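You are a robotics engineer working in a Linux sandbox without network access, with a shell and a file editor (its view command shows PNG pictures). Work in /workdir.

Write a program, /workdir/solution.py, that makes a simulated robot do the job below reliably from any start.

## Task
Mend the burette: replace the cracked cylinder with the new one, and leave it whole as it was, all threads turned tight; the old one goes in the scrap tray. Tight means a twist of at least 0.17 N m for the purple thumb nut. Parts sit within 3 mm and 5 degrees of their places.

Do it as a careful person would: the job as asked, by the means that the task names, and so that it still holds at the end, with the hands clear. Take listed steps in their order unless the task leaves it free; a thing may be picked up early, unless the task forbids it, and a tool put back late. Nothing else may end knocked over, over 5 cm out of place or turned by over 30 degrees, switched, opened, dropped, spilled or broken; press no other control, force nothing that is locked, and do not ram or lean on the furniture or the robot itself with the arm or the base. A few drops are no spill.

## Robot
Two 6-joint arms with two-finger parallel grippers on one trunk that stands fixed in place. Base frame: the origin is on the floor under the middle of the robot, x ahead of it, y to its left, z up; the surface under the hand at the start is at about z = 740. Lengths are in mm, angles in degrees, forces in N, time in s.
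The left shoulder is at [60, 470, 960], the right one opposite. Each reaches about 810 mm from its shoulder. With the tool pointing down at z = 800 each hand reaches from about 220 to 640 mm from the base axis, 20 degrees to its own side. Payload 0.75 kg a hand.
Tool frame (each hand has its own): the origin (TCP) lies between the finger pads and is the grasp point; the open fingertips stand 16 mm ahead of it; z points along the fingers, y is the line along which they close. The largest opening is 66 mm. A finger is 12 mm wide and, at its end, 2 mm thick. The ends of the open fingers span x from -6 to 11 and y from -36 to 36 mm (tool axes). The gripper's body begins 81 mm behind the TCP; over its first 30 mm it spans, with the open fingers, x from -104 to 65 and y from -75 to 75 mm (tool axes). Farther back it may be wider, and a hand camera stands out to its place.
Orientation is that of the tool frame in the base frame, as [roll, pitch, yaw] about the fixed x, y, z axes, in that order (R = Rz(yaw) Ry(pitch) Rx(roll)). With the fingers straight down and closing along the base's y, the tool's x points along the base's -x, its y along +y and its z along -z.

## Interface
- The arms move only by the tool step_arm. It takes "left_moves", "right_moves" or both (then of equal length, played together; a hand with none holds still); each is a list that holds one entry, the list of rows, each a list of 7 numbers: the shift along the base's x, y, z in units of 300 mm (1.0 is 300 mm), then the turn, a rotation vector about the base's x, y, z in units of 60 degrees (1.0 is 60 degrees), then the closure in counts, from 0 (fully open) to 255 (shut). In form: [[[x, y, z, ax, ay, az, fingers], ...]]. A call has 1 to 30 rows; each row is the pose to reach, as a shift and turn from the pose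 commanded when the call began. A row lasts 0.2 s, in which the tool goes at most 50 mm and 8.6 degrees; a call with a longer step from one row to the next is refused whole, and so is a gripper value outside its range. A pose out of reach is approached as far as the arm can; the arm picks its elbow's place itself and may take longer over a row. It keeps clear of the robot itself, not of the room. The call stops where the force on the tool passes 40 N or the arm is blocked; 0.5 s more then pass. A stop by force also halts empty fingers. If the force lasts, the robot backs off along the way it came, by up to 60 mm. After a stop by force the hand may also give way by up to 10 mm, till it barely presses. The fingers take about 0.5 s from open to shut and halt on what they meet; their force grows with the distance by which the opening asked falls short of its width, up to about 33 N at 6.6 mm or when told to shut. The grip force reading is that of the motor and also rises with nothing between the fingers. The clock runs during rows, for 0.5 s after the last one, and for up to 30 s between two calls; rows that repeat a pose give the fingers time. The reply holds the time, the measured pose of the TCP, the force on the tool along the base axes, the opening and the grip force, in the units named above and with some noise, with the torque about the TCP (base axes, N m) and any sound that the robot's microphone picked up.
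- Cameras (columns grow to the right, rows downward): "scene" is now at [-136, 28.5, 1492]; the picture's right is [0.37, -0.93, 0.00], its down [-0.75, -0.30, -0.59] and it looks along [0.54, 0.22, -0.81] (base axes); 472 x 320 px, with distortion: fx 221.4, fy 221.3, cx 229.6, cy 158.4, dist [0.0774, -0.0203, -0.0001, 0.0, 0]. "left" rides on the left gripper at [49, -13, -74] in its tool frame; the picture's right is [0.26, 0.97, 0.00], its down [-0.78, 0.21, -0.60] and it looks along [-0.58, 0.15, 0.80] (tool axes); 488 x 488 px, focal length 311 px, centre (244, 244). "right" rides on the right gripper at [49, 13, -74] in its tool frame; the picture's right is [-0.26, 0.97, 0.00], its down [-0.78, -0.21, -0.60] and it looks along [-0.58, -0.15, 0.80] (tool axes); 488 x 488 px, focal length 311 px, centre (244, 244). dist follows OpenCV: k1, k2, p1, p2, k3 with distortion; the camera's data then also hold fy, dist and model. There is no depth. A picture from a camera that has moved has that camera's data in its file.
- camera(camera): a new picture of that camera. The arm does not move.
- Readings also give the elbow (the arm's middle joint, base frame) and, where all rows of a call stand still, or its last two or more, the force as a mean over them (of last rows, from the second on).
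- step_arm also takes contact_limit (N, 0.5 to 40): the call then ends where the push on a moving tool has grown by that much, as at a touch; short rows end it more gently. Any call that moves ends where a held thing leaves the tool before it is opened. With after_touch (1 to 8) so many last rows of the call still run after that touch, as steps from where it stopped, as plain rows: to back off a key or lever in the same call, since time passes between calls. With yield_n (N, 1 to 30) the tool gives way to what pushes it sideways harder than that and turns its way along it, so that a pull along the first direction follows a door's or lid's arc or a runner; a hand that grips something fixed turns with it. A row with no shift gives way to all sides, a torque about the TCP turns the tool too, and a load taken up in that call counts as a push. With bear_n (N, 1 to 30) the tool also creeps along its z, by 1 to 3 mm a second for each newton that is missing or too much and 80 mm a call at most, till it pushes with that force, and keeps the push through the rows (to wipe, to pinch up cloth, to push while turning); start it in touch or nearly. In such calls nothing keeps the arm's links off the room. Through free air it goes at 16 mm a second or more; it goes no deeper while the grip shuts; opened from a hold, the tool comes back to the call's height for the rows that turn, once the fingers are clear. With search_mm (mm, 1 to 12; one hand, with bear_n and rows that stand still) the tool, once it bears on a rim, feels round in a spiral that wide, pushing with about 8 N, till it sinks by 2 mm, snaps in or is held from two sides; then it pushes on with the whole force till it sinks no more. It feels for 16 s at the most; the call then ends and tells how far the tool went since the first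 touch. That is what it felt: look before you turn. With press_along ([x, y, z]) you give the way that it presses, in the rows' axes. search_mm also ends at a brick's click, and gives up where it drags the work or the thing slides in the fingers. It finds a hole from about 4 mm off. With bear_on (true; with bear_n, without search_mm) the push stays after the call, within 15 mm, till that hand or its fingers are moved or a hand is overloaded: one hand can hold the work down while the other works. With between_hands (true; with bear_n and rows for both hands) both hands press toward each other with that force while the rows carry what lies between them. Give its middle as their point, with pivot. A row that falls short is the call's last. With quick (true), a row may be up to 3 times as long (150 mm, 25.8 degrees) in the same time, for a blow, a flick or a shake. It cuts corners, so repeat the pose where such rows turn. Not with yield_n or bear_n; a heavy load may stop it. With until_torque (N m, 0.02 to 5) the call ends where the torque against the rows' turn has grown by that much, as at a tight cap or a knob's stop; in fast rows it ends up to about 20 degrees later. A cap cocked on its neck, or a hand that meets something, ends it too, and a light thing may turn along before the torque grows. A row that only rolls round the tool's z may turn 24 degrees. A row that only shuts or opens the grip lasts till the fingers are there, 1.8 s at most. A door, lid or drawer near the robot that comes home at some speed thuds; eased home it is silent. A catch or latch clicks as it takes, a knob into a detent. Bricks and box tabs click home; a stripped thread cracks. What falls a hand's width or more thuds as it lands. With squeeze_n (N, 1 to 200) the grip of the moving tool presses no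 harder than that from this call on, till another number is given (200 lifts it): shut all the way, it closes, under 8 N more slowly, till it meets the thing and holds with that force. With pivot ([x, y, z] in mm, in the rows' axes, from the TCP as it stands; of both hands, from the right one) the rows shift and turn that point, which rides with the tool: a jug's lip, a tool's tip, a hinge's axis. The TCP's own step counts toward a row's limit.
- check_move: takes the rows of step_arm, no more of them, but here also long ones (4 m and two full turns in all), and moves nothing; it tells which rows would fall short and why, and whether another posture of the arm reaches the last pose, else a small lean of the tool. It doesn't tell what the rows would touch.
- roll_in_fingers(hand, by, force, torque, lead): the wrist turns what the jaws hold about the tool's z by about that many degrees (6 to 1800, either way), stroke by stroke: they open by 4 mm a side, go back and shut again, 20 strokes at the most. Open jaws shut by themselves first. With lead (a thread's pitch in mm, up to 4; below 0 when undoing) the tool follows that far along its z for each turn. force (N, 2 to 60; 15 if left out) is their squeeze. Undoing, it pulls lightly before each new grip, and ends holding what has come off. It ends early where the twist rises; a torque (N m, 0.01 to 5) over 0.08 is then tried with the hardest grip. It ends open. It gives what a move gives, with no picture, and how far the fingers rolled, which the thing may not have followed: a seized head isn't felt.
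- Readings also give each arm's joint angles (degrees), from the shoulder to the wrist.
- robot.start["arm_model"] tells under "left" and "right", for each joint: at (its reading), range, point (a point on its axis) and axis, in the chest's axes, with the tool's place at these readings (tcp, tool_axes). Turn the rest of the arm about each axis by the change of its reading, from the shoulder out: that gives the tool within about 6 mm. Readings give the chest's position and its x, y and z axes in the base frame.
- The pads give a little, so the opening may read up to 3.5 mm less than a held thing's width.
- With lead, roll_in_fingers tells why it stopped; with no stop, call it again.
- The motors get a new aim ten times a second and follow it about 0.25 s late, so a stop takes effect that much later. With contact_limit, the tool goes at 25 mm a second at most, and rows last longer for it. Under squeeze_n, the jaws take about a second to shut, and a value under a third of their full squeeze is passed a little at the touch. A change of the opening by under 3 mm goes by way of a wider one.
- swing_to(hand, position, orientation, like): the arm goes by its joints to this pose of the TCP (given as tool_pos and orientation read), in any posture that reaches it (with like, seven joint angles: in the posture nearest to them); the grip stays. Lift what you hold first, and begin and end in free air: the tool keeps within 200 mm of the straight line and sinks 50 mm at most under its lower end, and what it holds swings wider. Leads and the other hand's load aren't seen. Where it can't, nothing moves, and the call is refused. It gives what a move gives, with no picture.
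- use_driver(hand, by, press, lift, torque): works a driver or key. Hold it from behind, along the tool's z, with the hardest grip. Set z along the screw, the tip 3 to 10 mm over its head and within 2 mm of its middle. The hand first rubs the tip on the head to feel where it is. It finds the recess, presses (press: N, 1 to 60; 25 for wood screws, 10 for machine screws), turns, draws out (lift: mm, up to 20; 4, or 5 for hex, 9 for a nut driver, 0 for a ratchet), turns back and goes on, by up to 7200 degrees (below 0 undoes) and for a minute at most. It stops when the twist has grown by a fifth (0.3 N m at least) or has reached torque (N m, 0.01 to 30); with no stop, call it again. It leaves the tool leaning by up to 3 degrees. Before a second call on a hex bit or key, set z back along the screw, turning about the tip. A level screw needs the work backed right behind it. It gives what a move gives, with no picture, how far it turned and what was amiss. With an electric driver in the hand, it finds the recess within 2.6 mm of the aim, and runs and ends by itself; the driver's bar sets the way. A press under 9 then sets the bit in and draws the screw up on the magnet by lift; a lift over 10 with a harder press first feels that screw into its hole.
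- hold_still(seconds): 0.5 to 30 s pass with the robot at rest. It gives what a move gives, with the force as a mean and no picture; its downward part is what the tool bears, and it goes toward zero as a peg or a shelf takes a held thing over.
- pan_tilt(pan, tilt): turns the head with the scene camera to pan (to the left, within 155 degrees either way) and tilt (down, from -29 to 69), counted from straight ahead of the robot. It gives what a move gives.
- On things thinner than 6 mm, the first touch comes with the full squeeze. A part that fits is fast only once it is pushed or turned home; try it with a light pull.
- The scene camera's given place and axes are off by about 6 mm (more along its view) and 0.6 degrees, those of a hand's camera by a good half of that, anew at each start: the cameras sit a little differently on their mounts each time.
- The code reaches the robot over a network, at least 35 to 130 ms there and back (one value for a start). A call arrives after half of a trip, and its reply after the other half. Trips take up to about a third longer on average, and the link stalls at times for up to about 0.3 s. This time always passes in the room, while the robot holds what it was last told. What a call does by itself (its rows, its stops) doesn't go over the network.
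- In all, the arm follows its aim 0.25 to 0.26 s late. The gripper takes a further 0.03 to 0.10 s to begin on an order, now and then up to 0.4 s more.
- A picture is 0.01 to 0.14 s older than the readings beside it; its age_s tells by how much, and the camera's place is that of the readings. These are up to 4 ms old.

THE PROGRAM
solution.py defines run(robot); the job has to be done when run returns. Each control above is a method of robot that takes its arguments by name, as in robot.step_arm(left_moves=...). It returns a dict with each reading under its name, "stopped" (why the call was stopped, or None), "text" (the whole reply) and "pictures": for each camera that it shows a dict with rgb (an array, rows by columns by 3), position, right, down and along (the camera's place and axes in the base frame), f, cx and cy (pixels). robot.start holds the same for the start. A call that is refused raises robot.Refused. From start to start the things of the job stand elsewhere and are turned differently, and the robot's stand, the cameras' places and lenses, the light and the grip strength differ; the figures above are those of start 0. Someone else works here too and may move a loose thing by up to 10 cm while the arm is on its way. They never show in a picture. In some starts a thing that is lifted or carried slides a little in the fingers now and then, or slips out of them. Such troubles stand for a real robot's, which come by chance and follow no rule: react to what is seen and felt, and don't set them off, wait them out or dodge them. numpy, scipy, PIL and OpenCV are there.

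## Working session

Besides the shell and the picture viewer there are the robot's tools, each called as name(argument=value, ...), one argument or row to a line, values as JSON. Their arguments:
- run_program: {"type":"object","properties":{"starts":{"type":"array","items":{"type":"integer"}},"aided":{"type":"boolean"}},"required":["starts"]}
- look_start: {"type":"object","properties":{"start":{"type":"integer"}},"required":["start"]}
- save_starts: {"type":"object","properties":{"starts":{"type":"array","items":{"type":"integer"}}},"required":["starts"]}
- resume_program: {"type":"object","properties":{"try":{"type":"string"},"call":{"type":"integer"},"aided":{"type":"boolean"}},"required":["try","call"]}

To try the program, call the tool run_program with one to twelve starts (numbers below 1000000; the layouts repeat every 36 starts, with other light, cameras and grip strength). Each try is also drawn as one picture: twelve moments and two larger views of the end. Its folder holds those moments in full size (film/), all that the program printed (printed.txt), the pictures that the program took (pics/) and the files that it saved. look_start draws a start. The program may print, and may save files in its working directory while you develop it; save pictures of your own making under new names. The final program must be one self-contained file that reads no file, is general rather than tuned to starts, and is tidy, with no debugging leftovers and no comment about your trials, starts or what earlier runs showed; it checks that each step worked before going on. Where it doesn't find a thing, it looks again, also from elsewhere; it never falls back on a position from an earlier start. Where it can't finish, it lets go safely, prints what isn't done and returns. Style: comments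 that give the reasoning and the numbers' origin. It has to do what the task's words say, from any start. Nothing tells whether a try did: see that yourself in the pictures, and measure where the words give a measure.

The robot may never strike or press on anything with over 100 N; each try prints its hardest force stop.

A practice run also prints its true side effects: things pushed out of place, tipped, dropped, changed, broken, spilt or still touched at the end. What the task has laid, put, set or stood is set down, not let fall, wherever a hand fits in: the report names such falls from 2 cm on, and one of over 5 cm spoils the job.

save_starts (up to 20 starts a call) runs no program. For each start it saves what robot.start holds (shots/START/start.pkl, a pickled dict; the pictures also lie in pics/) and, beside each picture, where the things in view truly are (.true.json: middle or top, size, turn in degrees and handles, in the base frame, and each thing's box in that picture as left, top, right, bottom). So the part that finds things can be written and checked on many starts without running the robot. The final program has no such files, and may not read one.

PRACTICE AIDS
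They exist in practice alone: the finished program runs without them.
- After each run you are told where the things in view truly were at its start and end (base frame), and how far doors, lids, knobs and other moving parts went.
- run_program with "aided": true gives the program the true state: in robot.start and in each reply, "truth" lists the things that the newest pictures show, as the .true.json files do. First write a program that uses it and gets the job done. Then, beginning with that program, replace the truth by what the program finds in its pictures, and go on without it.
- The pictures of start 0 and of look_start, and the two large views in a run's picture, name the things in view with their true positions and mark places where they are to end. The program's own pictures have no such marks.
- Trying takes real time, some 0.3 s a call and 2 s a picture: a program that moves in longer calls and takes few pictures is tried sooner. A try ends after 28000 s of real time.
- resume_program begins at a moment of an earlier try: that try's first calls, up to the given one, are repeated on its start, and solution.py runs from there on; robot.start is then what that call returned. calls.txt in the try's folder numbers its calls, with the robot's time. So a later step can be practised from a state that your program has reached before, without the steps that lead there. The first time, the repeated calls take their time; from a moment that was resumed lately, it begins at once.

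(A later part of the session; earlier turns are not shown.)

```bash
cd /workdir && ls dev dev/src && wc dev/src/* && cat dev/src/60_job.py
```

```text
dev:
an1.py
an10.py
an11.py
an12.py
an13.py
an14.py
an15.py
an16.py
an17.py
an18.py
an19.py
an2.py
an20.py
an21.py
an3.py
an4.py
an5.py
an6.py
an7.py
an8.py
an9.py
ba0.py
base.py
crop.py
e1.py
e10.py
e11.py
e12.py
e2.py
e3.py
e4.py
e5.py
e6.py
e7.py
e8.py
e9.py
ed.py
ev.sh
first.pkl
hook.py
kin.py
lg.sh
lib.py
m.png
mk.sh
mont.py
plan_test.py
plot.py
scenes0.png
scenes1.png
scenes2.png
show.py
slides.py
src
summ.py
tight.py
trk0.py
v1.pkl
v2.pkl
zoom.py

dev/src:
10_geom.py
20_shapes.py
30_view.py
40_arm.py
50_bench.py
60_job.py
   77   226  2011 dev/src/10_geom.py
  124   883  6457 dev/src/20_shapes.py
  221  1679 13972 dev/src/30_view.py
  323  2273 18028 dev/src/40_arm.py
  213  1376 11681 dev/src/50_bench.py
  345  2021 17464 dev/src/60_job.py
 1303  8458 69613 total

# ---------------------------------------------------------------------------------------------
# The job
# ---------------------------------------------------------------------------------------------

SLIP_ON = 16.0   # the fingers open this much wider than a part
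SQUEEZE = 5.0    # and ask for this much less: about 20 N, firm but no danger to glass
STROKE = 160.0   # the wrist rolls this far either way, 15 degrees short of its stops
TIGHT = 0.17     # N m, from the task


class Job(Bench):

    # -- choosing grips and places

    def strain(self, arm, part, frame, grip):
        """How awkward it is to hold the part in that pose with that grip; infinite where it won't do."""
        tool = frame @ grip
        spare = -max(arm.overreach(tool), arm.overreach(shift(z=part.entry * part.fitted(frame) + 4) @ tool))
        if spare < -8:
            return np.inf
        _, shoulder, _, twist, wrist, roll = arm.solve(tool)
        if shoulder > 68 or abs(twist) > 100 or not 15 < wrist < 121 or abs(roll) > 155:
            return np.inf
        points = apply(tool, arm.surface(part.width + SLIP_ON))
        room, height = distance(points, self.bodies(part)).min(), points[:, 2].min() - min(frame[2, 3], TABLE)
        if room < 0.5 or height < -3:
            return np.inf
        return abs(roll) / 150 + 12 / room + (max(0, 20 - spare) / 8) ** 2 + max(0, 2 - height) ** 2 + max(0, shoulder - 64)

    def easiest(self, arm, part, frames, grip):
        """The least strain over these poses of the part, which may spin if it is round, and the pose that has it."""
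        frames = [frame @ spin for frame in frames for spin in (SPINS if part.is_round else SPINS[:1])]
        strains = [self.strain(arm, part, frame, grip) for frame in frames]
        return min(strains), frames[np.argmin(strains)]

    def carry_plan(self, part, source, target):
        """The best way to take the part from one pose to another in one grip: cost, arm, grip, and pose at the source."""
        best = np.inf, None, None, None
        for lean, arm, yaw in itertools.product(sorted(range(-42, 43, 6), key=abs), self.arms, (0,) if part.is_round else (-90, 90)):
            cost, grip = (lean / 12) ** 2 + 3 * (arm is not self.arm) + 2 * (lean < 0), part.grip(lean, yaw)
            if cost < best[0]:
                strain, frame = self.easiest(arm, part, [source], grip)
                if cost + strain < best[0]:
                    cost += strain + self.easiest(arm, part, [target], grip)[0]
                    best = min(best, (cost, arm, grip, frame), key=lambda plan: plan[0])
        return best

    def free_places(self, part, arms):
        """A few places on the bare table for the part, best first: roomy, near the burette and in these arms' reach."""
        places, margins = self.bare[:, :3], self.bare[:, 3]
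        room = np.minimum(margins + 10, distance(places + (0, 0, 10), self.bodies(part))) - part.radius
        far = np.max([norm((places - arm.shoulder)[:, :2], axis=1) for arm in arms], axis=0)
        offsets = places - self.burette[:3, 3]
        costs = norm(offsets, axis=1) + np.maximum(offsets[:, 0], 0) + 3 * np.maximum(far - 550, 0) + np.maximum(60 - room, 0) ** 2 / 5
        best = []
        for place in places[np.argsort(costs)]:
            if len(best) < 4 and all(norm(place - other) > 40 for other in best):
                best.append(place)
        return [pose(place, self.burette[:3, :3]) for place in best]

    def route(self, part, target):
        """The next carry toward the target (None for any free place): arm, grip, and poses at the source and the end.

        Where no single grip does well at both ends, the part is set down on the way.
        """
        if target is None:
            arm = min(self.arms, key=lambda arm: norm(part.frame[:3, 3] - arm.shoulder))
            plans = [(*self.carry_plan(part, part.frame, place), place) for place in self.free_places(part, [arm])[:2]]
        else:
            plans = [(*self.carry_plan(part, part.frame, target), target)]
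            if plans[0][0] > 14:
                arms = {min(self.arms, key=lambda arm: norm(end[:3, 3] - arm.shoulder)) for end in (part.frame, target)}
                for place in self.free_places(part, arms):
                    if norm((place - part.frame)[:3, 3]) > 30:
                        cost, *plan = self.carry_plan(part, part.frame, place)
                        plans.append((cost + self.carry_plan(part, place, target)[0] + 5, *plan, place))
        cost, *plan = min(plans, key=lambda plan: plan[0])
        note("route", part.name, [(round(p[0], 1), p[1] and p[1].side, p[1] and round(180 - tilt(p[2])), p[4][:2, 3]) for p in plans])  #D
        if cost == np.inf:
            raise Trouble(f"no grip on the {part.name} is free and in reach")
        return plan

    # -- taking and putting

    def check_hold(self):
        """Make sure that the part is still between the fingers, and see how it sits there: it may slide."""
        part, arm = self.held, self.arm
        if arm.gap < part.width - 3.5:
            raise Trouble(f"the {part.name} is not between the fingers")
        view, pads = self.look(), shift(z=part.depth)
        six, _, share, count = view.fit([(part.shape, arm.tool @ self.in_hand)], arm.tool @ pads, spread(2, 0.4, 2, 0.6, 4, 0.6),
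                                        self.bodies(part), 18)
        note("inhand", part.name, "pic", view.number, six, "share %.2f" % share, count, "at", to_six(inv(self.burette) @ arm.tool @ pads @ from_six(six) @ inv(pads) @ self.in_hand), truth(part.name))  #D
        if share > 0.45:
            self.in_hand = pads @ from_six(six) @ inv(pads) @ self.in_hand
        return view

    def confirm(self, part):
        """Look at the part that the hand is about to take: someone may have moved it."""
        before, view = part.frame, self.look()
        if part.fitted(part.frame):
            return
        if not self.spot(view, part):
            self.find(part)
        change = to_six(inv(before) @ part.frame)
        if norm(change[:3]) > 25 or (norm(change[3:]) > 15 and not part.is_round):
            raise Trouble(f"the {part.name} is not where it was")
        if part.is_round:
            part.frame = pose(part.frame[:3, 3], before[:3, :3])

    def take(self, part, grip):
        arm = self.arm
        arm.grip(part.width + SLIP_ON)
        self.travel(self.above(shift(z=30) @ part.frame @ grip))
        self.confirm(part)
        arm.move(shift(z=corners(part.shape)[:, 2].max() - part.waist + 16) @ part.frame @ grip)
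        self.confirm(part)
        arm.settle(part.frame @ grip, 1)
        self.confirm(part)
        arm.settle(part.frame @ grip, 1)
        # The closing fingers bring the part to their middle.
        in_hand = pose((inv(arm.tool) @ part.frame @ grip)[:3, 3] * (1, 0, 1)) @ inv(grip)
        arm.grip(part.width - SQUEEZE)
        self.held, self.in_hand = part, in_hand
        if abs(arm.gap - part.width) > 3:
            raise Trouble(f"the fingers closed to {arm.gap} mm on the {part.name}")
        if part.fitted(part.frame):
            arm.move(shift(z=part.entry + 8) @ part.frame @ inv(in_hand), speed=5, free=False)

    def let_go(self):
        part, arm = self.held, self.arm
        rest = arm.aim_for(arm.joints)
        part.frame, self.held = arm.tool @ self.in_hand, None
        arm.send([(rest, arm.asked_gap), *[(rest, part.width + SLIP_ON)] * 3])
        arm.move(self.above(shift(z=35) @ arm.tool), speed=12)

    def lower(self, place, height, speed=3):
        """Lead the held part to that height over a place, where it may touch. Gives the height that it has then."""
        self.arm.move(shift(z=height) @ place @ inv(self.in_hand), speed, free=False)
        self.check_hold()
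        return (self.arm.tool @ self.in_hand - place)[2, 3]

    def insert(self, place):
        """Slide the held part down the piston or the studs, with only tenths of a mm of play."""
        part, arm = self.held, self.arm
        for _ in range(5):
            for _ in range(2):
                arm.settle(shift(z=part.entry + 3) @ place @ inv(self.in_hand))
                self.check_hold()
            arm.settle(shift(z=part.entry + 3) @ place @ inv(self.in_hand))
            if self.lower(place, part.entry - 6) < part.entry - 2.5 and self.lower(place, -2.5) < 1.5:
                return
            arm.move(shift(z=part.entry + 8) @ place @ inv(self.in_hand), speed=5, free=False)
        raise Trouble(f"the {part.name} does not go down to its seat")

    def put(self, place):
        """Set the held part down at the place, let go, and see that it is there."""
        part, arm = self.held, self.arm
        strain, place = self.easiest(arm, part, [place], inv(self.in_hand))
        note("put", part.name, strain, place[:3, 3])  #D
        if strain == np.inf:
            raise Trouble(f"the {part.name} can't be set down as it is held")
        self.travel(self.above(shift(z=part.entry * part.fitted(place) + 8) @ place @ inv(self.in_hand)))
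        view = self.check_hold()
        if part.fitted(place):
            self.insert(place)
        else:
            if self.in_tray(place):
                if not self.spot(view, self.tray):
                    self.find(self.tray)
                if norm((self.tray.frame - place)[:2, 3]) > 20:
                    raise Trouble("the scrap tray is not where it was")
            arm.settle(shift(z=8) @ place @ inv(self.in_hand), 2)
            self.check_hold()
            self.lower(place, -3.5, speed=4)
        self.let_go()
        part.frame = place
        if not self.measure(self.look(), part, place, 2 if part.fitted(place) else 4):
            note("NOT SEEN after put", part.name)  #D

    def in_tray(self, frame):
        return self.tray.frame is not None and (abs(apply(inv(self.tray.frame), frame[:3, 3])) < (40, 35, 10)).all()

    def recover(self, trouble):
        """After a step that failed: get the hand clear, and find the part if it has left the fingers."""
        print(f"Trying again: {trouble}")
        note("TROUBLE", trouble)  #D
        part, arm = self.held, self.arm
        if part and abs(arm.gap - part.width) > 3:
            self.let_go()
            self.find(part)
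        elif arm:
            if not part:
                arm.grip(max(arm.asked_gap, arm.gap + 10))
            arm.move(self.above(arm.tool), speed=10, free=False)

    def bring(self, part, where):
        """Get the part to its "seat", into the "tray", or "aside" on the table."""
        for _ in range(8):
            try:
                target = {"seat": part.seat, "tray": self.tray.frame @ shift(z=TRAY_FLOOR), "aside": None}[where]
                if part in self.nuts and where == "aside" and not self.held and part.fitted(part.frame):
                    self.undo(part)
                if self.held:
                    places = [target] * (target is not None) + self.free_places(part, [self.arm])
                    place = next((place for place in places if self.easiest(self.arm, part, [place], inv(self.in_hand))[0] < np.inf), places[0])
                else:
                    arm, grip, part.frame, place = self.route(part, target)
                    if arm not in self.ready:
                        self.use(arm)
                        continue
                    self.use(arm)
                    self.take(part, grip)
                self.put(place)
                if target is None or place is target:
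                    return
            except Trouble as trouble:
                self.recover(trouble)
        raise Trouble(f"the {part.name} could not be moved")

    # -- the nuts

    def nut_height(self, nut):
        """Look how many mm, and so turns, the nut on its stud stands over the valve head."""
        view = self.look()
        frame = pose(np.r_[nut.seat[:2, 3], nut.frame[2, 3]])
        six, _, share, count = view.fit([(nut.shape, frame)], frame, spread(0.3, 0.3, 5, 1, 1), self.bodies(nut), 20)
        note("nut", "pic", view.number, six, "share %.2f" % share, count, "height", frame[2, 3] + six[2] - nut.seat[2, 3] + THREAD, truth("nut"))  #D
        if share < 0.5:
            raise Trouble(f"the {nut.name} is not seen on its stud")
        nut.frame = frame @ shift(z=six[2])
        return nut.frame[2, 3] - nut.seat[2, 3] + THREAD

    def around(self, nut):
        """The tool's pose with the fingers around the nut and the wrist's axis along the stud."""
        return self.arm.facing(nut.frame[:3, 3]) @ nut.grip() @ shift(z=1.5)

    def reach_for(self, nut):
        """Bring the open fingers of the nearer arm around the nut. Gives the nut's height."""
        self.use(min(self.arms, key=lambda arm: norm(nut.seat[:3, 3] - arm.shoulder) - 10 * (arm is self.arm)))
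        self.arm.grip(nut.width + SLIP_ON)
        self.travel(self.above(shift(z=25) @ self.around(nut)))
        self.nut_height(nut)
        self.arm.settle(self.around(nut), 1)
        return self.nut_height(nut)

    def regrip(self, nut, roll):
        """Let the nut go and roll the wrist back; off the middle, the fingers would knock against it on the way."""
        arm, goal = self.arm, self.around(nut)
        if norm(apply(inv(arm.tool), apply(nut.frame, (0, 0, nut.waist)))[:2]) > 3:
            arm.send([(arm.aim_for(arm.joints), nut.width + SLIP_ON)] * 3)
            arm.settle(goal @ turn("z", bearing((inv(goal) @ arm.tool)[:, 0])), 1.5)
        arm.wind_back(roll, nut.width + 12, goal)
        arm.settle(goal @ turn("z", bearing((inv(goal) @ arm.tool)[:, 0])), 1.8)

    def undo(self, nut):
        """Turn the nut anticlockwise while pulling lightly, till it follows the pull. Ends holding it."""
        self.reach_for(nut)
        arm = self.arm
        for _ in range(14):
            self.regrip(nut, STROKE * arm.mirror)
            arm.stroke(-STROKE * arm.mirror, nut.width - 7, 5)
            self.state("undo")  #D
            if self.nut_height(nut) > THREAD + 1.5:
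                self.held, self.in_hand = nut, shift(z=(arm.tool - nut.frame @ nut.grip())[2, 3]) @ inv(nut.grip())
                arm.move(shift(z=15) @ arm.tool, speed=5, free=False)
                self.check_hold()
                return
        raise Trouble(f"the {nut.name} does not come off")

    def tighten(self, nut):
        """Run the nut down in whole strokes, then in small steps till the twist is well over what is asked."""
        height = self.reach_for(nut)
        arm, reckoned = self.arm, min(height, THREAD)
        for _ in range(16):
            self.regrip(nut, -STROKE * arm.mirror)
            # Fingers that slip on a tight nut walk off it, so a whole stroke must end before it is home.
            if height > 2 or min(height, reckoned) > 1.15:
                arm.stroke(STROKE * arm.mirror, nut.width - 3, -2)
                reckoned -= 2 * STROKE / 360
                self.state("run")  #D
            elif self.pull_tight(nut):
                break
            height = self.nut_height(nut)
        else:
            raise Trouble(f"the {nut.name} does not come tight")
        arm.send([(arm.aim_for(arm.joints), arm.asked_gap), *[(arm.aim_for(arm.joints), nut.width + SLIP_ON)] * 3])
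        arm.move(self.above(shift(z=25) @ arm.tool), speed=12)
        if self.nut_height(nut) > 1.5:
            raise Trouble(f"the {nut.name} has jammed above the valve head")

    def pull_tight(self, nut):
        """One stroke in small steps with the full grip. Tells whether the nut came tight.

        The twist grows by 0.011 N m a degree once the nut is home. Up to 0.2 N m of the reading is
        friction in the wrist and on the valve head, and the fingers slip from about 0.5 N m on.
        """
        arm, twist = self.arm, TIGHT
        arm.grip(0)
        while arm.joints[5] * arm.mirror < STROKE - 10:
            step = 18 if twist < TIGHT else 7
            if arm.send([(arm.backward(arm.aim) + (0, 0, 0, 0, 0, step * arm.mirror), 0)]):
                break
            self.state("tighten")  #D
            twist = self.readings[arm.side + "_ft_torque"][2]
            if twist > TIGHT + 0.27:
                return True
            if norm(apply(inv(arm.tool), apply(nut.frame, (0, 0, nut.waist)))[:2]) > 3.5:
                break
        return False

    def state(self, tag):  #D
        arm = self.arm  #D
        note(tag, "tool", apply(inv(self.burette), arm.tool[:3, 3]), "tilt", arm.tool[:2, 2] * 57.3, "q6", arm.joints[5], "gap", arm.gap, *(self.readings[arm.side + k] for k in ("_grasp_force", "_wrist_force", "_ft_torque")))  #D

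    def fasten(self, nut):
        for _ in range(4):
            try:
                if not nut.fitted(nut.frame):
                    self.bring(nut, "seat")
                self.tighten(nut)
                return
            except Trouble as trouble:
                self.recover(trouble)
        raise Trouble(f"the {nut.name} could not be fastened")

    def mend(self):
        self.survey()
        for part in (self.tray, self.new):
            if part.frame is None:
                self.find(part)
        for part in (*self.nuts, self.head):
            self.bring(part, "aside")
        self.bring(self.old, "tray")
        self.bring(self.new, "seat")
        self.bring(self.head, "seat")
        for nut in reversed(self.nuts):
            self.fasten(nut)
        self.withdraw()


def run(robot):
    Job(robot).mend()
    print("Done")
```

```bash
cd /workdir && cat dev/src/50_bench.py
```

```text
# ---------------------------------------------------------------------------------------------
# The bench: what stands where, looking at it, and moving about without touching it
# ---------------------------------------------------------------------------------------------

ROOM = 12.0                        # kept free around a travelling hand, which trails by up to 10 mm
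HEADROOM = TABLE + TUBE_HEIGHT     # a travelling hand takes this for the table: a cylinder may be put anywhere
SPINS = [turn("z", degrees) for degrees in range(0, 360, 15)]


def spread(shift_x, shift_y, shift_z, turn_x=0.01, turn_y=0.01, turn_z=0.01):
    return np.diag(np.array([shift_x, shift_y, shift_z, turn_x, turn_y, turn_z]) ** 2)


class Part:
    """A thing that can be moved, with the pose in which it was last seen.

    The fingers close on its width at the height `waist`, which lies `depth` ahead of the TCP. It
    comes free `entry` above its seat on the burette.
    """

    def __init__(self, name, shape, seat=None, entry=0, width=0, waist=0, depth=0, is_round=False):
        self.name, self.shape, self.frame, self.seat, self.entry = name, shape, seat, seat, entry
        self.width, self.waist, self.depth, self.is_round = width, waist, depth, is_round
        self.radius = norm(corners(shape)[:, :2], axis=1).max()

    def grip(self, lean=0, yaw=0):
        """The tool's pose in the part's frame; it leans about the line along which the fingers close."""
        return shift(z=self.waist) @ turn("z", yaw) @ turn("y", -lean) @ DOWN @ shift(z=-self.depth)

    def fitted(self, frame):
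        """Whether, in that pose, the part is on the piston or the studs."""
        return self.seat is not None and norm((frame - self.seat)[:2, 3]) < 4 and (frame - self.seat)[2, 3] < self.entry


class Bench:
    def __init__(self, robot):
        self.readings = dict(robot.start)
        self.arms = [Arm(robot, self.readings, side) for side in ("left", "right")]
        self.arm, self.ready = None, set()    # the one arm that is over the table; those that know their errors
        self.held, self.in_hand = None, None  # the part in its fingers, and that part's pose in the tool frame
        self.parts, self.fixtures = [], [PLATFORM]

    def bodies(self, *without):
        if self.held:
            self.held.frame = self.arm.tool @ self.in_hand
        return [*self.fixtures, *((part.shape, part.frame) for part in self.parts if part.frame is not None and part not in without)]

    # -- the scene camera

    def overview(self, pan):
        """A picture of the table from the head; the tilt puts the middle of the arms' reach in its middle."""
        self.arms[0].call("pan_tilt", pan=pan, tilt=52)
        view = View(self.arms[0].call("camera", camera="scene")["pictures"]["scene"])
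        view.number = _S["n"]  #D
        return view

    def survey(self):
        """Find the burette, which from now on defines the coordinates, and what stands around it."""
        for arm in self.arms:
            arm.move(arm.home, speed=40)
        for pan in (5, -15, 25):
            view = self.overview(pan)
            view.expect(self.fixtures)
            for frame in view.search(WHOLE_SHAPE, [turn("z", degrees) for degrees in range(-90, 90, 10)],
                                     grid(range(280, 650, 6), range(-400, 400, 6), [TABLE]))[:3]:
                six, _, share, count = view.fit([(WHOLE_SHAPE, frame)], frame, spread(5, 5, 0.01, turn_z=6), reach=4)
                note("burette", to_six(frame @ from_six(six)), share, count)  #D
                if share > 0.6:
                    self.furnish(view, frame @ from_six(six))
                    return
        raise Trouble("the burette is not in sight")

    def furnish(self, view, burette):
        self.burette = burette
        self.fixtures = [(BASE_SHAPE, burette), PLATFORM, *self.leaflet(view)]
        self.nuts = [Part(f"{side} thumb nut", NUT_SHAPE, burette @ shift(0, y, NUT_SEAT + THREAD), STUD_TOP - NUT_SEAT - THREAD,
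                          24, 9.5, 10.5, True) for side, y in (("right", -STUD_Y), ("left", STUD_Y))]
        self.head = Part("valve head", HEAD_SHAPE, burette @ shift(z=SEAT), STUD_TOP - SEAT, 36, 9, 11)
        self.old, self.new = (Part(name, shape, burette @ shift(z=DECK), PISTON_TOP - DECK, 30, 48, 8, True)
                              for name, shape in (("cracked cylinder", CRACKED_SHAPE), ("new cylinder", TUBE_SHAPE)))
        self.tray = Part("scrap tray", TRAY_SHAPE)
        self.new.frame = None
        for nut in self.nuts:
            nut.frame = nut.seat @ shift(z=-THREAD)
        self.parts = [*self.nuts, self.head, self.old, self.new, self.tray]
        for part in (self.tray, self.new):
            part.frame = next(iter(self.candidates(view, part)), None)
            note(part.name, part.frame is not None and to_six(part.frame))  #D
        # For places 5 mm apart: how far the bare table goes on around each.
        places = grid(range(150, 800, 5), range(-500, 600, 5), [TABLE])
        bare = likeness(view.sample(view.colour, view.project(places)), BARE) > 0.1
        margins = 5 * cv2.distanceTransform(cv2.medianBlur(bare.reshape(130, -1).astype(np.uint8), 3), cv2.DIST_L2, 5).ravel()
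        self.bare = np.c_[places, margins][(margins > 25) & (places[:, 0] % 15 == 0) & (places[:, 1] % 15 == 0)]

    def leaflet(self, view):
        """The leaflet behind the burette, if there is one: its foot is a long line between table and white paper."""
        guesses = grid(range(60, 330, 5), range(-150, 151, 20), range(-36, 37, 2))
        x, y, angle = guesses.T[:, :, None]
        cos, sin = np.cos(np.radians(angle)), np.sin(np.radians(angle))
        green = np.minimum(1.5 * likeness(view.colour, BARE), 1).astype(np.float32)
        paper = likeness(view.colour, WHITE[1]).astype(np.float32)

        def beside(image, behind, along=np.linspace(-205, 205, 24)):
            offsets = np.stack([x + behind * cos - along * sin, y + behind * sin + along * cos, 0 * x * along], -1)
            return view.sample(image, view.project(self.burette[:3, 3] + offsets))

        score = ((beside(green, -9) * (beside(paper, 9) - beside(green, 9))).mean(1)
                 - 0.15 * beside(paper, 15, np.array([-225, 225])).mean(1))
        x, y, angle = guesses[score.argmax()]
        note("leaflet", x, y, angle, score.max())  #D
        return [(LEAFLET_SHAPE, pose(self.burette[:3, 3] + (x, y, 0)) @ turn("z", angle))] if score.max() > 0.25 else []

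    # -- the hand camera

    def use(self, arm):
        """Let this arm take over the table. The first time, it learns its errors by looking at the burette."""
        if self.arm is not arm:
            self.withdraw()
            self.arm = arm
        if arm in self.ready:
            return
        looks, calibrated = 0, False
        for away, yaw in ((290, 0), (220, 60), (220, -60), (260, 20), (200, -30), (200, 30)):
            self.travel(self.vantage(apply(self.burette, (0, 0, 50)), away, yaw))
            calibrated = calibrated or arm.calibrate_camera()
            looks += self.look().anchored
            if looks == 3:
                self.ready.add(arm)
                return
        raise Trouble(f"the {arm.side} hand's camera does not make out the burette")

    def withdraw(self):
        if self.arm:
            self.travel(self.arm.home)
            self.arm = None

    def vantage(self, point, away, yaw):
        """A pose with the point that far from the camera, in the open part of the picture beyond the fingertips."""
        camera = self.arm.mount[:3, 3]
        target = camera + away * unit((-20, 0, 60) - camera)
        return self.above(self.arm.within_reach(self.arm.facing(point) @ turn("z", yaw) @ DOWN @ pose(-target), target))

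    def look(self):
        view = self.arm.look()
        base, *others = self.bodies()
        view.anchored = self.arm.locate(view, [base], others)
        return view

    def measure(self, view, part, frame, doubt=6):
        """Fit the part to the picture, starting from a pose that is good to `doubt` mm. Tells whether it is there."""
        reach = np.clip(2.5 * doubt * view.focal / norm(frame[:3, 3] - view.camera[:3, 3]), 10, 45)
        six, _, share, count = view.fit([(part.shape, frame)], frame, spread(doubt, doubt, 2, turn_z=0.01 if part.is_round else doubt),
                                        self.bodies(part), reach)
        note("measure", part.name, "pic", view.number, six, "share %.2f" % share, count, to_six(inv(self.burette) @ frame @ from_six(six)), truth(part.name))  #D
        if share < 0.55 or count < 20:
            return False
        part.frame = frame @ from_six(six)
        return True

    def candidates(self, view, part):
        """Poses on the table in which the part may be showing."""
        view.expect(self.bodies(part))
        rests = [np.eye(4)] if part.is_round else [turn("z", degrees) for degrees in range(-90, 90, 15)]
        return view.search(part.shape, rests, grid(range(220, 750, 4), range(-450, 550, 4), [TABLE]))

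    def spot(self, view, part):
        """Look for the part where it was, then all over the picture."""
        if part.frame is not None and self.measure(view, part, part.frame):
            return True
        return any(self.measure(view, part, frame) for frame in self.candidates(view, part))

    def find(self, part):
        """Look for the part from several sides, first around its last place, then around the burette."""
        middles = [self.burette[:3, 3] + (x, y, 0) for x, y in ((0, -170), (0, 170), (-120, 0), (100, 0))]
        if part.frame is not None:
            middles.insert(0, np.r_[part.frame[:2, 3], TABLE])
        for middle, yaw in itertools.product(middles, (0, 60, -60)):
            if not self.held and not (self.arm and self.arm.overreach(pose(middle) @ DOWN) < 150):
                self.use(min(self.arms, key=lambda arm: norm(middle - arm.shoulder)))
            self.travel(self.vantage(middle, 310, yaw))
            if self.spot(self.look(), part):
                return
        raise Trouble(f"the {part.name} is nowhere to be seen")

    # -- moving about

    def clearance(self, tool):
        """How much room the working hand and its load have in that pose."""
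        points = self.arm.surface(self.arm.gap)
        if self.held:
            points = np.vstack([points, apply(self.in_hand, surface(self.held.shape[0]))])
        points = apply(tool, points)
        return min(distance(points, self.bodies(self.held)).min(), points[:, 2].min() - HEADROOM)

    def above(self, tool):
        """The lowest pose straight over this one with room to travel."""
        for rise in range(0, 200, 4):
            if self.clearance(self.arm.within_reach(shift(z=rise) @ tool)) > ROOM + 1:
                return shift(z=rise) @ tool
        raise Trouble("there is no room for the hand")

    def travel(self, goal):
        """Go straight up, across by the joints as low as there is room, and straight down."""
        arm, start = self.arm, self.arm.tool
        for level in np.arange(min(start[2, 3], goal[2, 3]), TABLE + 400, 12):
            up, over = (shift(z=max(0, level - end[2, 3])) @ end for end in (start, goal))
            first, last = arm.solve(up), arm.solve(over)
            across = np.linspace(first, last, int(norm((over - up)[:3, 3]) / 12 + abs(last - first)[3:].max() / 12) + 2)
            if all(self.clearance(arm.true_pose(joints, arm.errors)) > ROOM for joints in across):
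                arm.follow([*arm.line(start, up), last, *arm.line(over, goal)])
                return
        raise Trouble("there is no free way for the hand")
```

```bash
cd /workdir && cat dev/src/10_geom.py dev/src/20_shapes.py dev/src/30_view.py
```

```text
import copy
import itertools

import cv2
import numpy as np
from numpy.linalg import inv, norm
from scipy.spatial.transform import Rotation


class Trouble(Exception):
    """A step did not work; the text says what was seen or felt."""


# ---------------------------------------------------------------------------------------------
# Poses: 4 x 4 matrices, in mm and degrees
# ---------------------------------------------------------------------------------------------

def pose(position=(0, 0, 0), rotation=np.eye(3)):
    result = np.eye(4)
    result[:3, :3], result[:3, 3] = rotation, position
    return result


def shift(x=0, y=0, z=0):
    return pose((x, y, z))


def turn(axis, degrees):
    """A turn about "x", "y" or "z"."""
    i, j = {"x": (1, 2), "y": (2, 0), "z": (0, 1)}[axis]
    result = np.eye(4)
    result[i, i] = result[j, j] = np.cos(np.radians(degrees))
    result[j, i] = np.sin(np.radians(degrees))
    result[i, j] = -result[j, i]
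    return result


def from_six(six):
    """The pose of a shift and a rotation vector."""
    return pose(six[:3], Rotation.from_rotvec(six[3:], degrees=True).as_matrix())


def to_six(frame):
    return np.r_[frame[:3, 3], Rotation.from_matrix(frame[:3, :3]).as_rotvec(degrees=True)]


def apply(frame, points):
    return np.asarray(points) @ frame[:3, :3].T + frame[:3, 3]


def between(start, end, part):
    return start @ from_six(part * to_six(inv(start) @ end))


def unit(vectors):
    return vectors / (norm(vectors, axis=-1, keepdims=True) + 1e-12)


def bearing(vector):
    return np.degrees(np.arctan2(vector[1], vector[0]))


def wrap(degrees):
    return (degrees + 180) % 360 - 180


def tilt(frame):
    """The angle of a frame's z axis from straight up."""
    return np.degrees(np.arccos(np.clip(frame[2, 2], -1, 1)))


def grid(*ranges):
    return np.stack(np.meshgrid(*ranges, indexing="ij"), -1).reshape(-1, len(ranges)).astype(float)


DOWN = turn("y", 180)  # fingers down, the hand camera on the robot's side of them


# ---------------------------------------------------------------------------------------------
# Shapes of the parts, measured in close pictures from several sides
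# ---------------------------------------------------------------------------------------------

# Colours as View gives them (brightness, magenta, warmth; the bare table is 1, 0, 0), for a
# solid's sides and for its top.
BARE = (1.0, 0.03, 0.0)
SLATE = ((0.6, 0.22, -0.04), (1.1, 0.45, -0.06))
BLACK = ((0.41, 0.13, -0.02), (0.54, 0.2, 0.02))
STEEL = ((0.66, 0.27, 0.0), (1.2, 0.42, 0.1))
WHITE = ((1.15, 0.35, 0.08), (1.5, 0.48, 0.1))
PURPLE = ((0.56, 0.7, -0.02), (1.03, 1.1, 0.0))
SHADE = ((0.3, 0.2, 0.0),) * 2
GLASS = ((1.22, 0.25, 0.04), (1.4, 0.35, 0.06))
BORE = (GLASS[0], GLASS[0])
ORANGE = ((0.82, 0.4, 0.75),) * 2
RED = ((0.9, 1.5, 1.1),) * 2

TABLE = 740.0         # the table top in the base frame; the heights below count from it
DECK = 28.0           # where the cylinder's foot sits on the burette
SEAT = 88.0           # the underside of the valve head
STUD_Y = 44.0         # the studs stand this far to either side of the piston
NUT_SEAT = 103.0      # the top of the valve head
THREAD = 6.0          # a nut comes free this much higher, at 1 mm a turn
STUD_TOP = 114.5
PISTON_TOP = 53.5
TRAY_FLOOR = 4.0
NUT_RADIUS, NUT_HEIGHT = 12.5, 15.0
TUBE_RADIUS, TUBE_HEIGHT = 15.0, 60.0


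class Solid:
    """A convex body between two level polygons. Without colours it only hides other bodies."""

    def __init__(self, lower, upper, low, high, colours, smooth=False):
        count = len(lower)
        lower, upper = np.c_[lower, np.full(count, low)], np.c_[upper, np.full(count, high)]
        this = np.arange(count)
        after = (this + 1) % count
        self.colours, self.corners = colours, np.vstack([lower, upper])
        # Faces: the sides, then the bottom, then the top.
        normals = unit(np.vstack([np.cross(lower[after] - lower, upper - lower), (0, 0, 1), (0, 0, 1)]))
        on_face = np.vstack([lower, lower[0], upper[0]])
        self.normals = normals * np.sign(((on_face - self.corners.mean(0)) * normals).sum(1))[:, None]
        self.offsets = (self.normals * on_face).sum(1)
        self.edge_from = np.vstack([lower, upper, lower])
        self.edge_to = np.vstack([lower[after], upper[after], upper])
        self.edge_faces = np.c_[np.tile(this, 3), np.r_[[count] * count, [count + 1] * count, (this - 1) % count]]
        self.edge_sharp = np.r_[[True] * (2 * count), [not smooth] * count]

    def hit(self, origin, rays):
        """How far along each ray it enters the body (inf for never), and whether by the top."""
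        slope = rays @ self.normals.T + 1e-12
        reach = (self.offsets - self.normals @ origin) / slope
        entries = np.where(slope < 0, reach, -np.inf)
        entry, leave = entries.max(1), np.where(slope > 0, reach, np.inf).min(1)
        return np.where((0 < entry) & (entry < leave), entry, np.inf), entries[:, -1] == entry

    def distance(self, points):
        """How far points lie outside the body; a little short of it beyond the corners."""
        return (points @ self.normals.T - self.offsets).max(-1)


def prism(outline, low, high, colours):
    return Solid(outline, outline, low, high, colours)


def block(half_x, half_y, low, high, colours, x=0, y=0):
    return prism(np.array([(1, 1), (-1, 1), (-1, -1), (1, -1)]) * (half_x, half_y) + (x, y), low, high, colours)


def rod(radius, low, high, colours, y=0, top_radius=None):
    angles = np.linspace(0, 2 * np.pi, 32 if radius > 8 else 16, endpoint=False)
    ring = np.c_[np.cos(angles), np.sin(angles)]
    return Solid(ring * radius + (0, y), ring * (top_radius or radius) + (0, y), low, high, colours, smooth=True)


def corners(shape):
    return np.vstack([solid.corners for solid in shape])


def surface(solid):
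    """Points on a solid's edges and underside, close enough that no stud gets between them."""
    rim = np.linspace(solid.edge_from, solid.edge_to, 8 if len(solid.corners) < 20 else 3)[:-1].reshape(-1, 3)
    return np.vstack([rim, rim[rim[:, 2] == rim[:, 2].min()] * (0.4, 0.8, 0)])


def moved(shape, y, z):
    result = copy.deepcopy(shape)
    for solid in result:
        solid.offsets = solid.offsets + solid.normals @ (0, y, z)
        solid.corners, solid.edge_from, solid.edge_to = (points + (0, y, z) for points in (solid.corners, solid.edge_from, solid.edge_to))
    return result


def distance(points, bodies):
    """How far points lie from the nearest of some (shape, pose) pairs."""
    nearest = np.full(np.shape(points)[:-1], np.inf)
    for shape, frame in bodies:
        local = apply(inv(frame), points)
        for solid in shape:
            nearest = np.minimum(nearest, solid.distance(local))
    return nearest


# Each shape has its origin in the middle of its underside; the studs lie along y.
BASE_SHAPE = [block(55.9, 63, 20.7, 26.9, SLATE), block(54.7, 61.8, 5, 20.7, WHITE), block(11.8, 82, 0, 2.9, WHITE),
              rod(10.3, 26.9, 38, BLACK), rod(10.7, 38, 51, WHITE), rod(10.7, 51, PISTON_TOP, WHITE, top_radius=8.2)]
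for stud_y in (-STUD_Y, STUD_Y):
    BASE_SHAPE += [rod(6.4, 26.9, SEAT - 1, STEEL, stud_y), rod(3, SEAT - 1, NUT_SEAT, None, stud_y),
                   rod(3.1, NUT_SEAT, STUD_TOP, (WHITE[1],) * 2, stud_y)]
HEAD_OUTLINE = np.array([(18, 50.6), (12.6, 56), (-12.6, 56), (-18, 50.6)])
HEAD_SHAPE = [prism(np.vstack([HEAD_OUTLINE, -HEAD_OUTLINE]), 0, NUT_SEAT - SEAT, BLACK), rod(9.1, 15, 19.6, STEEL),
              block(11.5, 3.2, 19.6, 26.2, PURPLE), block(21, 5, 2, 13, None)]
NUT_SHAPE = [rod(NUT_RADIUS, 4.1, NUT_HEIGHT, PURPLE), rod(3.1, 14, NUT_HEIGHT + 0.01, SHADE), rod(7, 0, 4.1, None)]
TUBE_SHAPE = [rod(TUBE_RADIUS, 0, TUBE_HEIGHT, GLASS), rod(11, 59, TUBE_HEIGHT + 0.01, BORE)]
CRACKED_SHAPE = [*TUBE_SHAPE, rod(TUBE_RADIUS + 0.1, 3, 13, ORANGE)]
WHOLE_SHAPE = BASE_SHAPE + moved(HEAD_SHAPE, 0, SEAT) + moved(NUT_SHAPE, STUD_Y, NUT_SEAT) + moved(NUT_SHAPE, -STUD_Y, NUT_SEAT)
TRAY_SHAPE = [block(55, 50, 0, TRAY_FLOOR, RED), *(block(1.5, 50, 0, 28, RED, x=x) for x in (-53.5, 53.5)),
              *(block(55, 1.5, 0, 28, RED, y=y) for y in (-48.5, 48.5))]
# The leaflet leans back from its foot, which is its origin; the robot's own platform stands in the base frame.
LEAFLET_SHAPE = [Solid(*(np.array([(185, 215), (x, 215), (x, -215), (185, -215)]) for x in (0, 125)), 0, 265, None)]
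PLATFORM = ([block(205, 600, 0, 835, None)], np.eye(4))

# ---------------------------------------------------------------------------------------------
# Seeing
# ---------------------------------------------------------------------------------------------

def likeness(seen, expected):
    """How alike colours are, from 0 to 1. Brightness counts little: the hands cast shadows."""
    seen, expected = (np.concatenate([np.log(colour[..., :1] + 0.01), colour[..., 1:] / (colour[..., :1] + 0.01)], -1)
                      for colour in (np.asarray(seen), np.asarray(expected)))
    return np.exp(-0.5 * (((seen - expected) / ((0.4, 0.055, 0.1) + (0, 0.2, 0.25) * abs(expected))) ** 2).sum(-1))


class View:
    """A picture with the best guess of its camera's pose, and its colours relative to the table."""

    def __init__(self, picture, camera=None):
        if camera is None:
            axes = np.column_stack([picture["right"], picture["down"], picture["along"]])
            camera = pose(picture["position"], Rotation.from_matrix(axes).as_matrix())
        self.camera, self.focal = camera, picture["f"]
        self.centre = np.array([picture["cx"], picture["cy"]]) - 0.5
        self.bend = picture["dist"][:2] if "dist" in picture else (0, 0)
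        rgb = cv2.GaussianBlur(np.asarray(picture["rgb"], np.float32), (0, 0), 0.8) + 1
        # The table is the only large green thing, so it takes out brightness and colour cast.
        green = (rgb[..., 0] * rgb[..., 2] < 0.84 * rgb[..., 1] ** 2) & (rgb[..., 1] > 60)
        rgb /= np.median(rgb[green], 0) if green.sum() > 500 else np.array([118, 140, 124])
        red, green, blue = np.moveaxis(rgb, 2, 0)
        self.colour = np.dstack([rgb.mean(2), 2.5 * ((red + blue) / 2 - green), red - blue])
        self.open = np.zeros(red.shape, np.float32)  # 1 where neither frame nor finger is in the way
        self.open[4:-4, 4:-4] = 1
        self.rgb = picture["rgb"]  #D

    def project(self, points, camera=None):
        local = apply(inv(self.camera if camera is None else camera), points)
        flat = local[..., :2] / np.maximum(local[..., 2:], 1)
        square = np.minimum((flat ** 2).sum(-1, keepdims=True), 3)
        return flat * (1 + self.bend[0] * square + self.bend[1] * square ** 2) * self.focal + self.centre

    def rays(self, pixels):
        flat = bent = (np.asarray(pixels) - self.centre) / self.focal
        for _ in range(4):
            square = (flat ** 2).sum(-1, keepdims=True)
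            flat = bent / (1 + self.bend[0] * square + self.bend[1] * square ** 2)
        return np.c_[flat, np.ones(len(flat))] @ self.camera[:3, :3].T

    def on_level(self, pixels, height):
        rays, origin = self.rays(pixels), self.camera[:3, 3]
        return origin + rays * ((height - origin[2]) / np.minimum(rays[:, 2:], -1e-3))

    @staticmethod
    def sample(image, pixels):
        """Values between the pixels, 0 outside; OpenCV wants the places as a table under 32768 long."""
        flat = np.clip(pixels, -99, 9999).reshape(-1, 2).astype(np.float32)
        table = np.pad(flat, ((0, 1024 - len(flat) % 1024), (0, 0))).reshape(-1, 1024, 2)
        values = cv2.remap(image, table, None, cv2.INTER_LINEAR)
        return values.reshape(table.size // 2, -1)[:len(flat)].reshape(pixels.shape[:-1] + image.shape[2:])

    def sees(self, pixels):
        return self.sample(self.open, pixels) > 0.99

    def trace(self, bodies, rays):
        """What each ray meets first among (shape, pose) pairs: how far off, and its colour."""
        nearest, colour = np.full(len(rays), np.inf), np.tile(BARE, (len(rays), 1))
        for shape, frame in bodies:
            origin, local = apply(inv(frame), self.camera[:3, 3]), rays @ frame[:3, :3]
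            for solid in shape:
                reach, top = solid.hit(origin, local)
                first = reach < nearest
                nearest[first] = reach[first]
                colour[first] = np.array(solid.colours)[top[first] * 1] if solid.colours else np.nan
        return nearest, colour

    def expect(self, bodies):
        """Note for each pixel how near the known bodies are there, and how well they or the table explain it."""
        rows, columns = self.open.shape
        depth, colour = self.trace(bodies, self.rays(grid(np.arange(1.5, rows, 4), np.arange(1.5, columns, 4))[:, ::-1]))
        coarse = np.c_[np.minimum(depth, 9999), colour].reshape(len(np.arange(1.5, rows, 4)), -1, 4).astype(np.float32)
        fine = cv2.resize(coarse, (columns, rows), interpolation=cv2.INTER_NEAREST)
        explained = np.nan_to_num(likeness(self.colour, fine[..., 1:]), nan=0.5)
        self.known = np.dstack([self.open, fine[..., 0], explained]).astype(np.float32)

    def match(self, shape, frame, shifts=((0, 0, 0),)):
        """For each shift of a body: how much better it explains its pixels than what is known, and its share in sight.

        Its colour must also end at its outline, or any large patch of that colour would do.
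        """
        pixels = self.project(apply(frame, corners(shape)))
        step = np.ptp(pixels, axis=0).max() / 14
        ranges = [np.arange(low - 2.5 * step, high + 3 * step, step) for low, high in zip(pixels.min(0), pixels.max(0))]
        rays = self.rays(grid(*ranges))
        depth, colour = self.trace([(shape, frame)], rays)
        inside = np.isfinite(depth + colour[:, 0])
        if inside.sum() < 10:
            return np.zeros(len(shifts)), np.zeros(len(shifts))
        around = cv2.dilate(inside.reshape(len(ranges[0]), -1).astype(np.uint8), np.ones((5, 5))).ravel() > np.isfinite(depth)
        depth[~inside], colour[~inside] = depth[inside].mean(), np.median(colour[inside], 0)
        points = (self.camera[:3, 3] + rays * depth[:, None])[inside | around] + np.array(shifts)[:, None]
        colour, inside = colour[inside | around], inside[inside | around]
        pixels = self.project(points)
        free, known_depth, explained = np.moveaxis(self.sample(self.known, pixels), 2, 0)
        seen = (free > 0.99) & (apply(inv(self.camera), points)[..., 2] < known_depth + 5)
        gain = (likeness(self.sample(self.colour, pixels), colour) - explained) * seen
        share = seen[:, inside].mean(1)
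        spill = np.maximum(gain[:, ~inside], 0).sum(1) / (seen[:, ~inside].sum(1) + 1)
        return gain[:, inside].mean(1) / np.maximum(share, 0.6) - spill, share

    def search(self, shape, rests, spots):
        """The likeliest few poses of a body that lies in one of the rests (poses over the origin) on one of the spots."""
        found = []
        colours = np.array([colour for solid in shape if solid.colours for colour in solid.colours])
        for rest in rests:
            pixels = self.project(spots + apply(rest, shape[0].corners.mean(0)))
            free, _, explained = self.sample(self.known, pixels).T
            likely = spots[(free > 0.99) & (likeness(self.sample(self.colour, pixels)[:, None], colours).max(1) > explained + 0.1)]
            # A body looks much the same within a fifth of the camera's height, so one drawing serves such a patch.
            patches = np.round(likely[:, :2] * 5 / (self.camera[2, 3] - TABLE)) @ (1, 1000)
            for patch in (likely[patches == number] for number in np.unique(patches)):
                scores = self.match(shape, pose(patch.mean(0)) @ rest, patch - patch.mean(0))[0]
                found.append((scores.max(), pose(patch[scores.argmax()]) @ rest))
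        found.sort(key=lambda entry: -entry[0])
        note("search", getattr(self, "number", ""), [(round(float(score), 2), frame[:3, 3]) for score, frame in found[:3]])  #D
        return [frame for score, frame in found[:6] if score > 0.15]

    def outline(self, bodies, others=(), spacing=3.0):
        """Points on the bodies' visible edges, the way across each edge, and the colour step there."""
        origin, points, tangents = self.camera[:3, 3], [], []
        for shape, frame in bodies:
            for solid in (solid for solid in shape if solid.colours):
                facing = (solid.normals @ apply(inv(frame), origin) > solid.offsets)[solid.edge_faces].sum(1)
                shown = (facing == 1) | ((facing == 2) & solid.edge_sharp)
                start, end = apply(frame, solid.edge_from[shown]), apply(frame, solid.edge_to[shown])
                length = np.minimum(norm(self.project(end) - self.project(start), axis=1), 600)
                run = np.r_[0, np.cumsum(length)]
                at = np.arange(spacing / 2, run[-1], spacing)
                edge = np.searchsorted(run, at) - 1
                points.append(start[edge] + (end - start)[edge] * ((at - run[edge]) / length[edge])[:, None])
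                tangents.append(unit(end - start)[edge])
        points, tangents = np.vstack(points), np.vstack(tangents)
        pixels = self.project(points)
        across = unit(self.project(points + 0.1 * tangents) - pixels)[:, ::-1] * (-1, 1)
        # An edge is of use where both sides keep their colour for 3 px, about twice the blur.
        everything = [*bodies, *others]
        sides = [self.trace(everything, self.rays(pixels + across * k))[1] for k in (-3, -0.6, 0.6, 3)]
        step = sides[2] - sides[1]
        keep = ((self.trace(everything, points - origin)[0] > 0.997) & (norm(step, axis=1) > 0.12)
                & (sides[0] == sides[1]).all(1) & (sides[2] == sides[3]).all(1))
        return points[keep], across[keep], step[keep]

    def edges(self, pixels, across, step, reach):
        """Where a colour step like the expected one lies within reach (px), and a weight for each."""
        places = np.arange(-reach - 1.5, reach + 1.51, 0.5)
        line = pixels[:, None] + across[:, None] * places[:, None]
        along = across[:, None, ::-1] * (-1, 1)
        profile = sum(self.sample(self.colour, line + along * k) for k in (-1.5, 0, 1.5)) / 3
        rise, places = ((profile[:, 4:] - profile[:, :-4]) * unit(step)[:, None]).sum(2), places[2:-2]
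        before, here, after = rise[:, :-2], rise[:, 1:-1], rise[:, 2:]
        # Over 2 px a blurred edge rises by a third of its step; more than that is no better.
        full = norm(step, axis=1) / 3
        worth = np.minimum(here, full[:, None]) * (here >= before) * (here > after) * self.sees(line[:, 3:-3])
        best = np.arange(len(pixels)), (worth * np.exp(-0.5 * (places[1:-1] / reach) ** 2)).argmax(1)
        peak = 0.25 * (before[best] - after[best]) / np.minimum(before[best] - 2 * here[best] + after[best], -1e-6)
        weight = (worth[best] > np.maximum(0.35 * full, 0.025)) * np.minimum(here[best] / 0.12, 1)
        return pixels + across * (places[1:-1][best[1]] + np.clip(peak, -0.5, 0.5))[:, None], weight

    def best_shift(self, pixels, across, step, reach):
        """The shift in the picture (px) at which the edges agree best, and how well they do."""
        stride = max(1.5, reach / 16)
        blurred = cv2.GaussianBlur(self.colour, (0, 0), 0.6 * stride)
        some = slice(None, None, len(pixels) // 150 + 1)
        shifts = grid(*[np.arange(-16, 17) * stride] * 2)
        shifts = shifts[norm(shifts, axis=1) <= reach]
        places, half = pixels[some] + shifts[:, None], across[some] * (stride + 0.5)
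        rise = self.sample(blurred, places + half) - self.sample(blurred, places - half)
        agreement = 2 * (rise * step[some]).sum(2) / ((rise ** 2).sum(2) / 0.7 + 0.7 * (step[some] ** 2).sum(1))
        seen = self.sees(places + half) & self.sees(places - half)
        score = ((np.maximum(agreement, 0) ** 2 - 0.1) * seen).mean(1) * (1 - 0.2 * (shifts ** 2).sum(1) / reach ** 2)
        return shifts[score.argmax()], score.max()

    def fit(self, bodies, anchor, spread, others=(), reach=12):
        """Move the bodies as one until their edges lie on the picture's.

        The move is a shift and turn in the anchor's frame, expected within the covariance
        `spread`. Gives that move, its covariance, and the share and number of the edge points in
        sight that were then found within a pixel.
        """
        def moving(six):
            return anchor @ from_six(six) @ inv(anchor)

        def outline(six):
            points, across, step = self.outline([(shape, moving(six) @ frame) for shape, frame in bodies], others)
            return apply(inv(moving(six)), points), across, step

        def settle(six, points, across, found, weight, tolerance):
            def misses(six):
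                return ((self.project(apply(moving(six), points)) - found) * across).sum(1)
            for _ in range(4):
                miss = misses(six)
                slopes = np.column_stack([misses(six + 0.01 * axis) - miss for axis in np.eye(6)]) / 0.01
                weighted = slopes.T * weight / (1 + (miss / tolerance) ** 2)
                covariance = inv(weighted @ slopes + inv(spread))
                six = six - covariance @ (weighted @ miss + inv(spread) @ six)
            return six, covariance, misses(six)

        six = np.zeros(6)
        points, across, step = outline(six)
        if len(points) < 12:
            return six, spread, 0, 0
        pixels = self.project(points)
        found = pixels + self.best_shift(pixels, across, step, reach)[0]
        six = settle(six, points, across, found, self.sees(found), np.inf)[0]
        for reaches in ((8, 6), (5, 3), (2, 1.5))[int(reach <= 20):]:
            points, across, step = outline(six)
            if len(points) < 12:
                return six, spread, 0, 0
            for near in reaches:
                found, weight = self.edges(self.project(apply(moving(six), points)), across, step, near)
                six, covariance, miss = settle(six, points, across, found, weight, near / 3)
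        good = int(((weight > 0) & (abs(miss) < 1)).sum())
        self.drawn = getattr(self, "drawn", []) + [(self.project(apply(moving(six), points)), (weight > 0) & (abs(miss) < 1))]  #D
        return six, covariance, good / max(1, self.sees(self.project(apply(moving(six), points))).sum()), good
```

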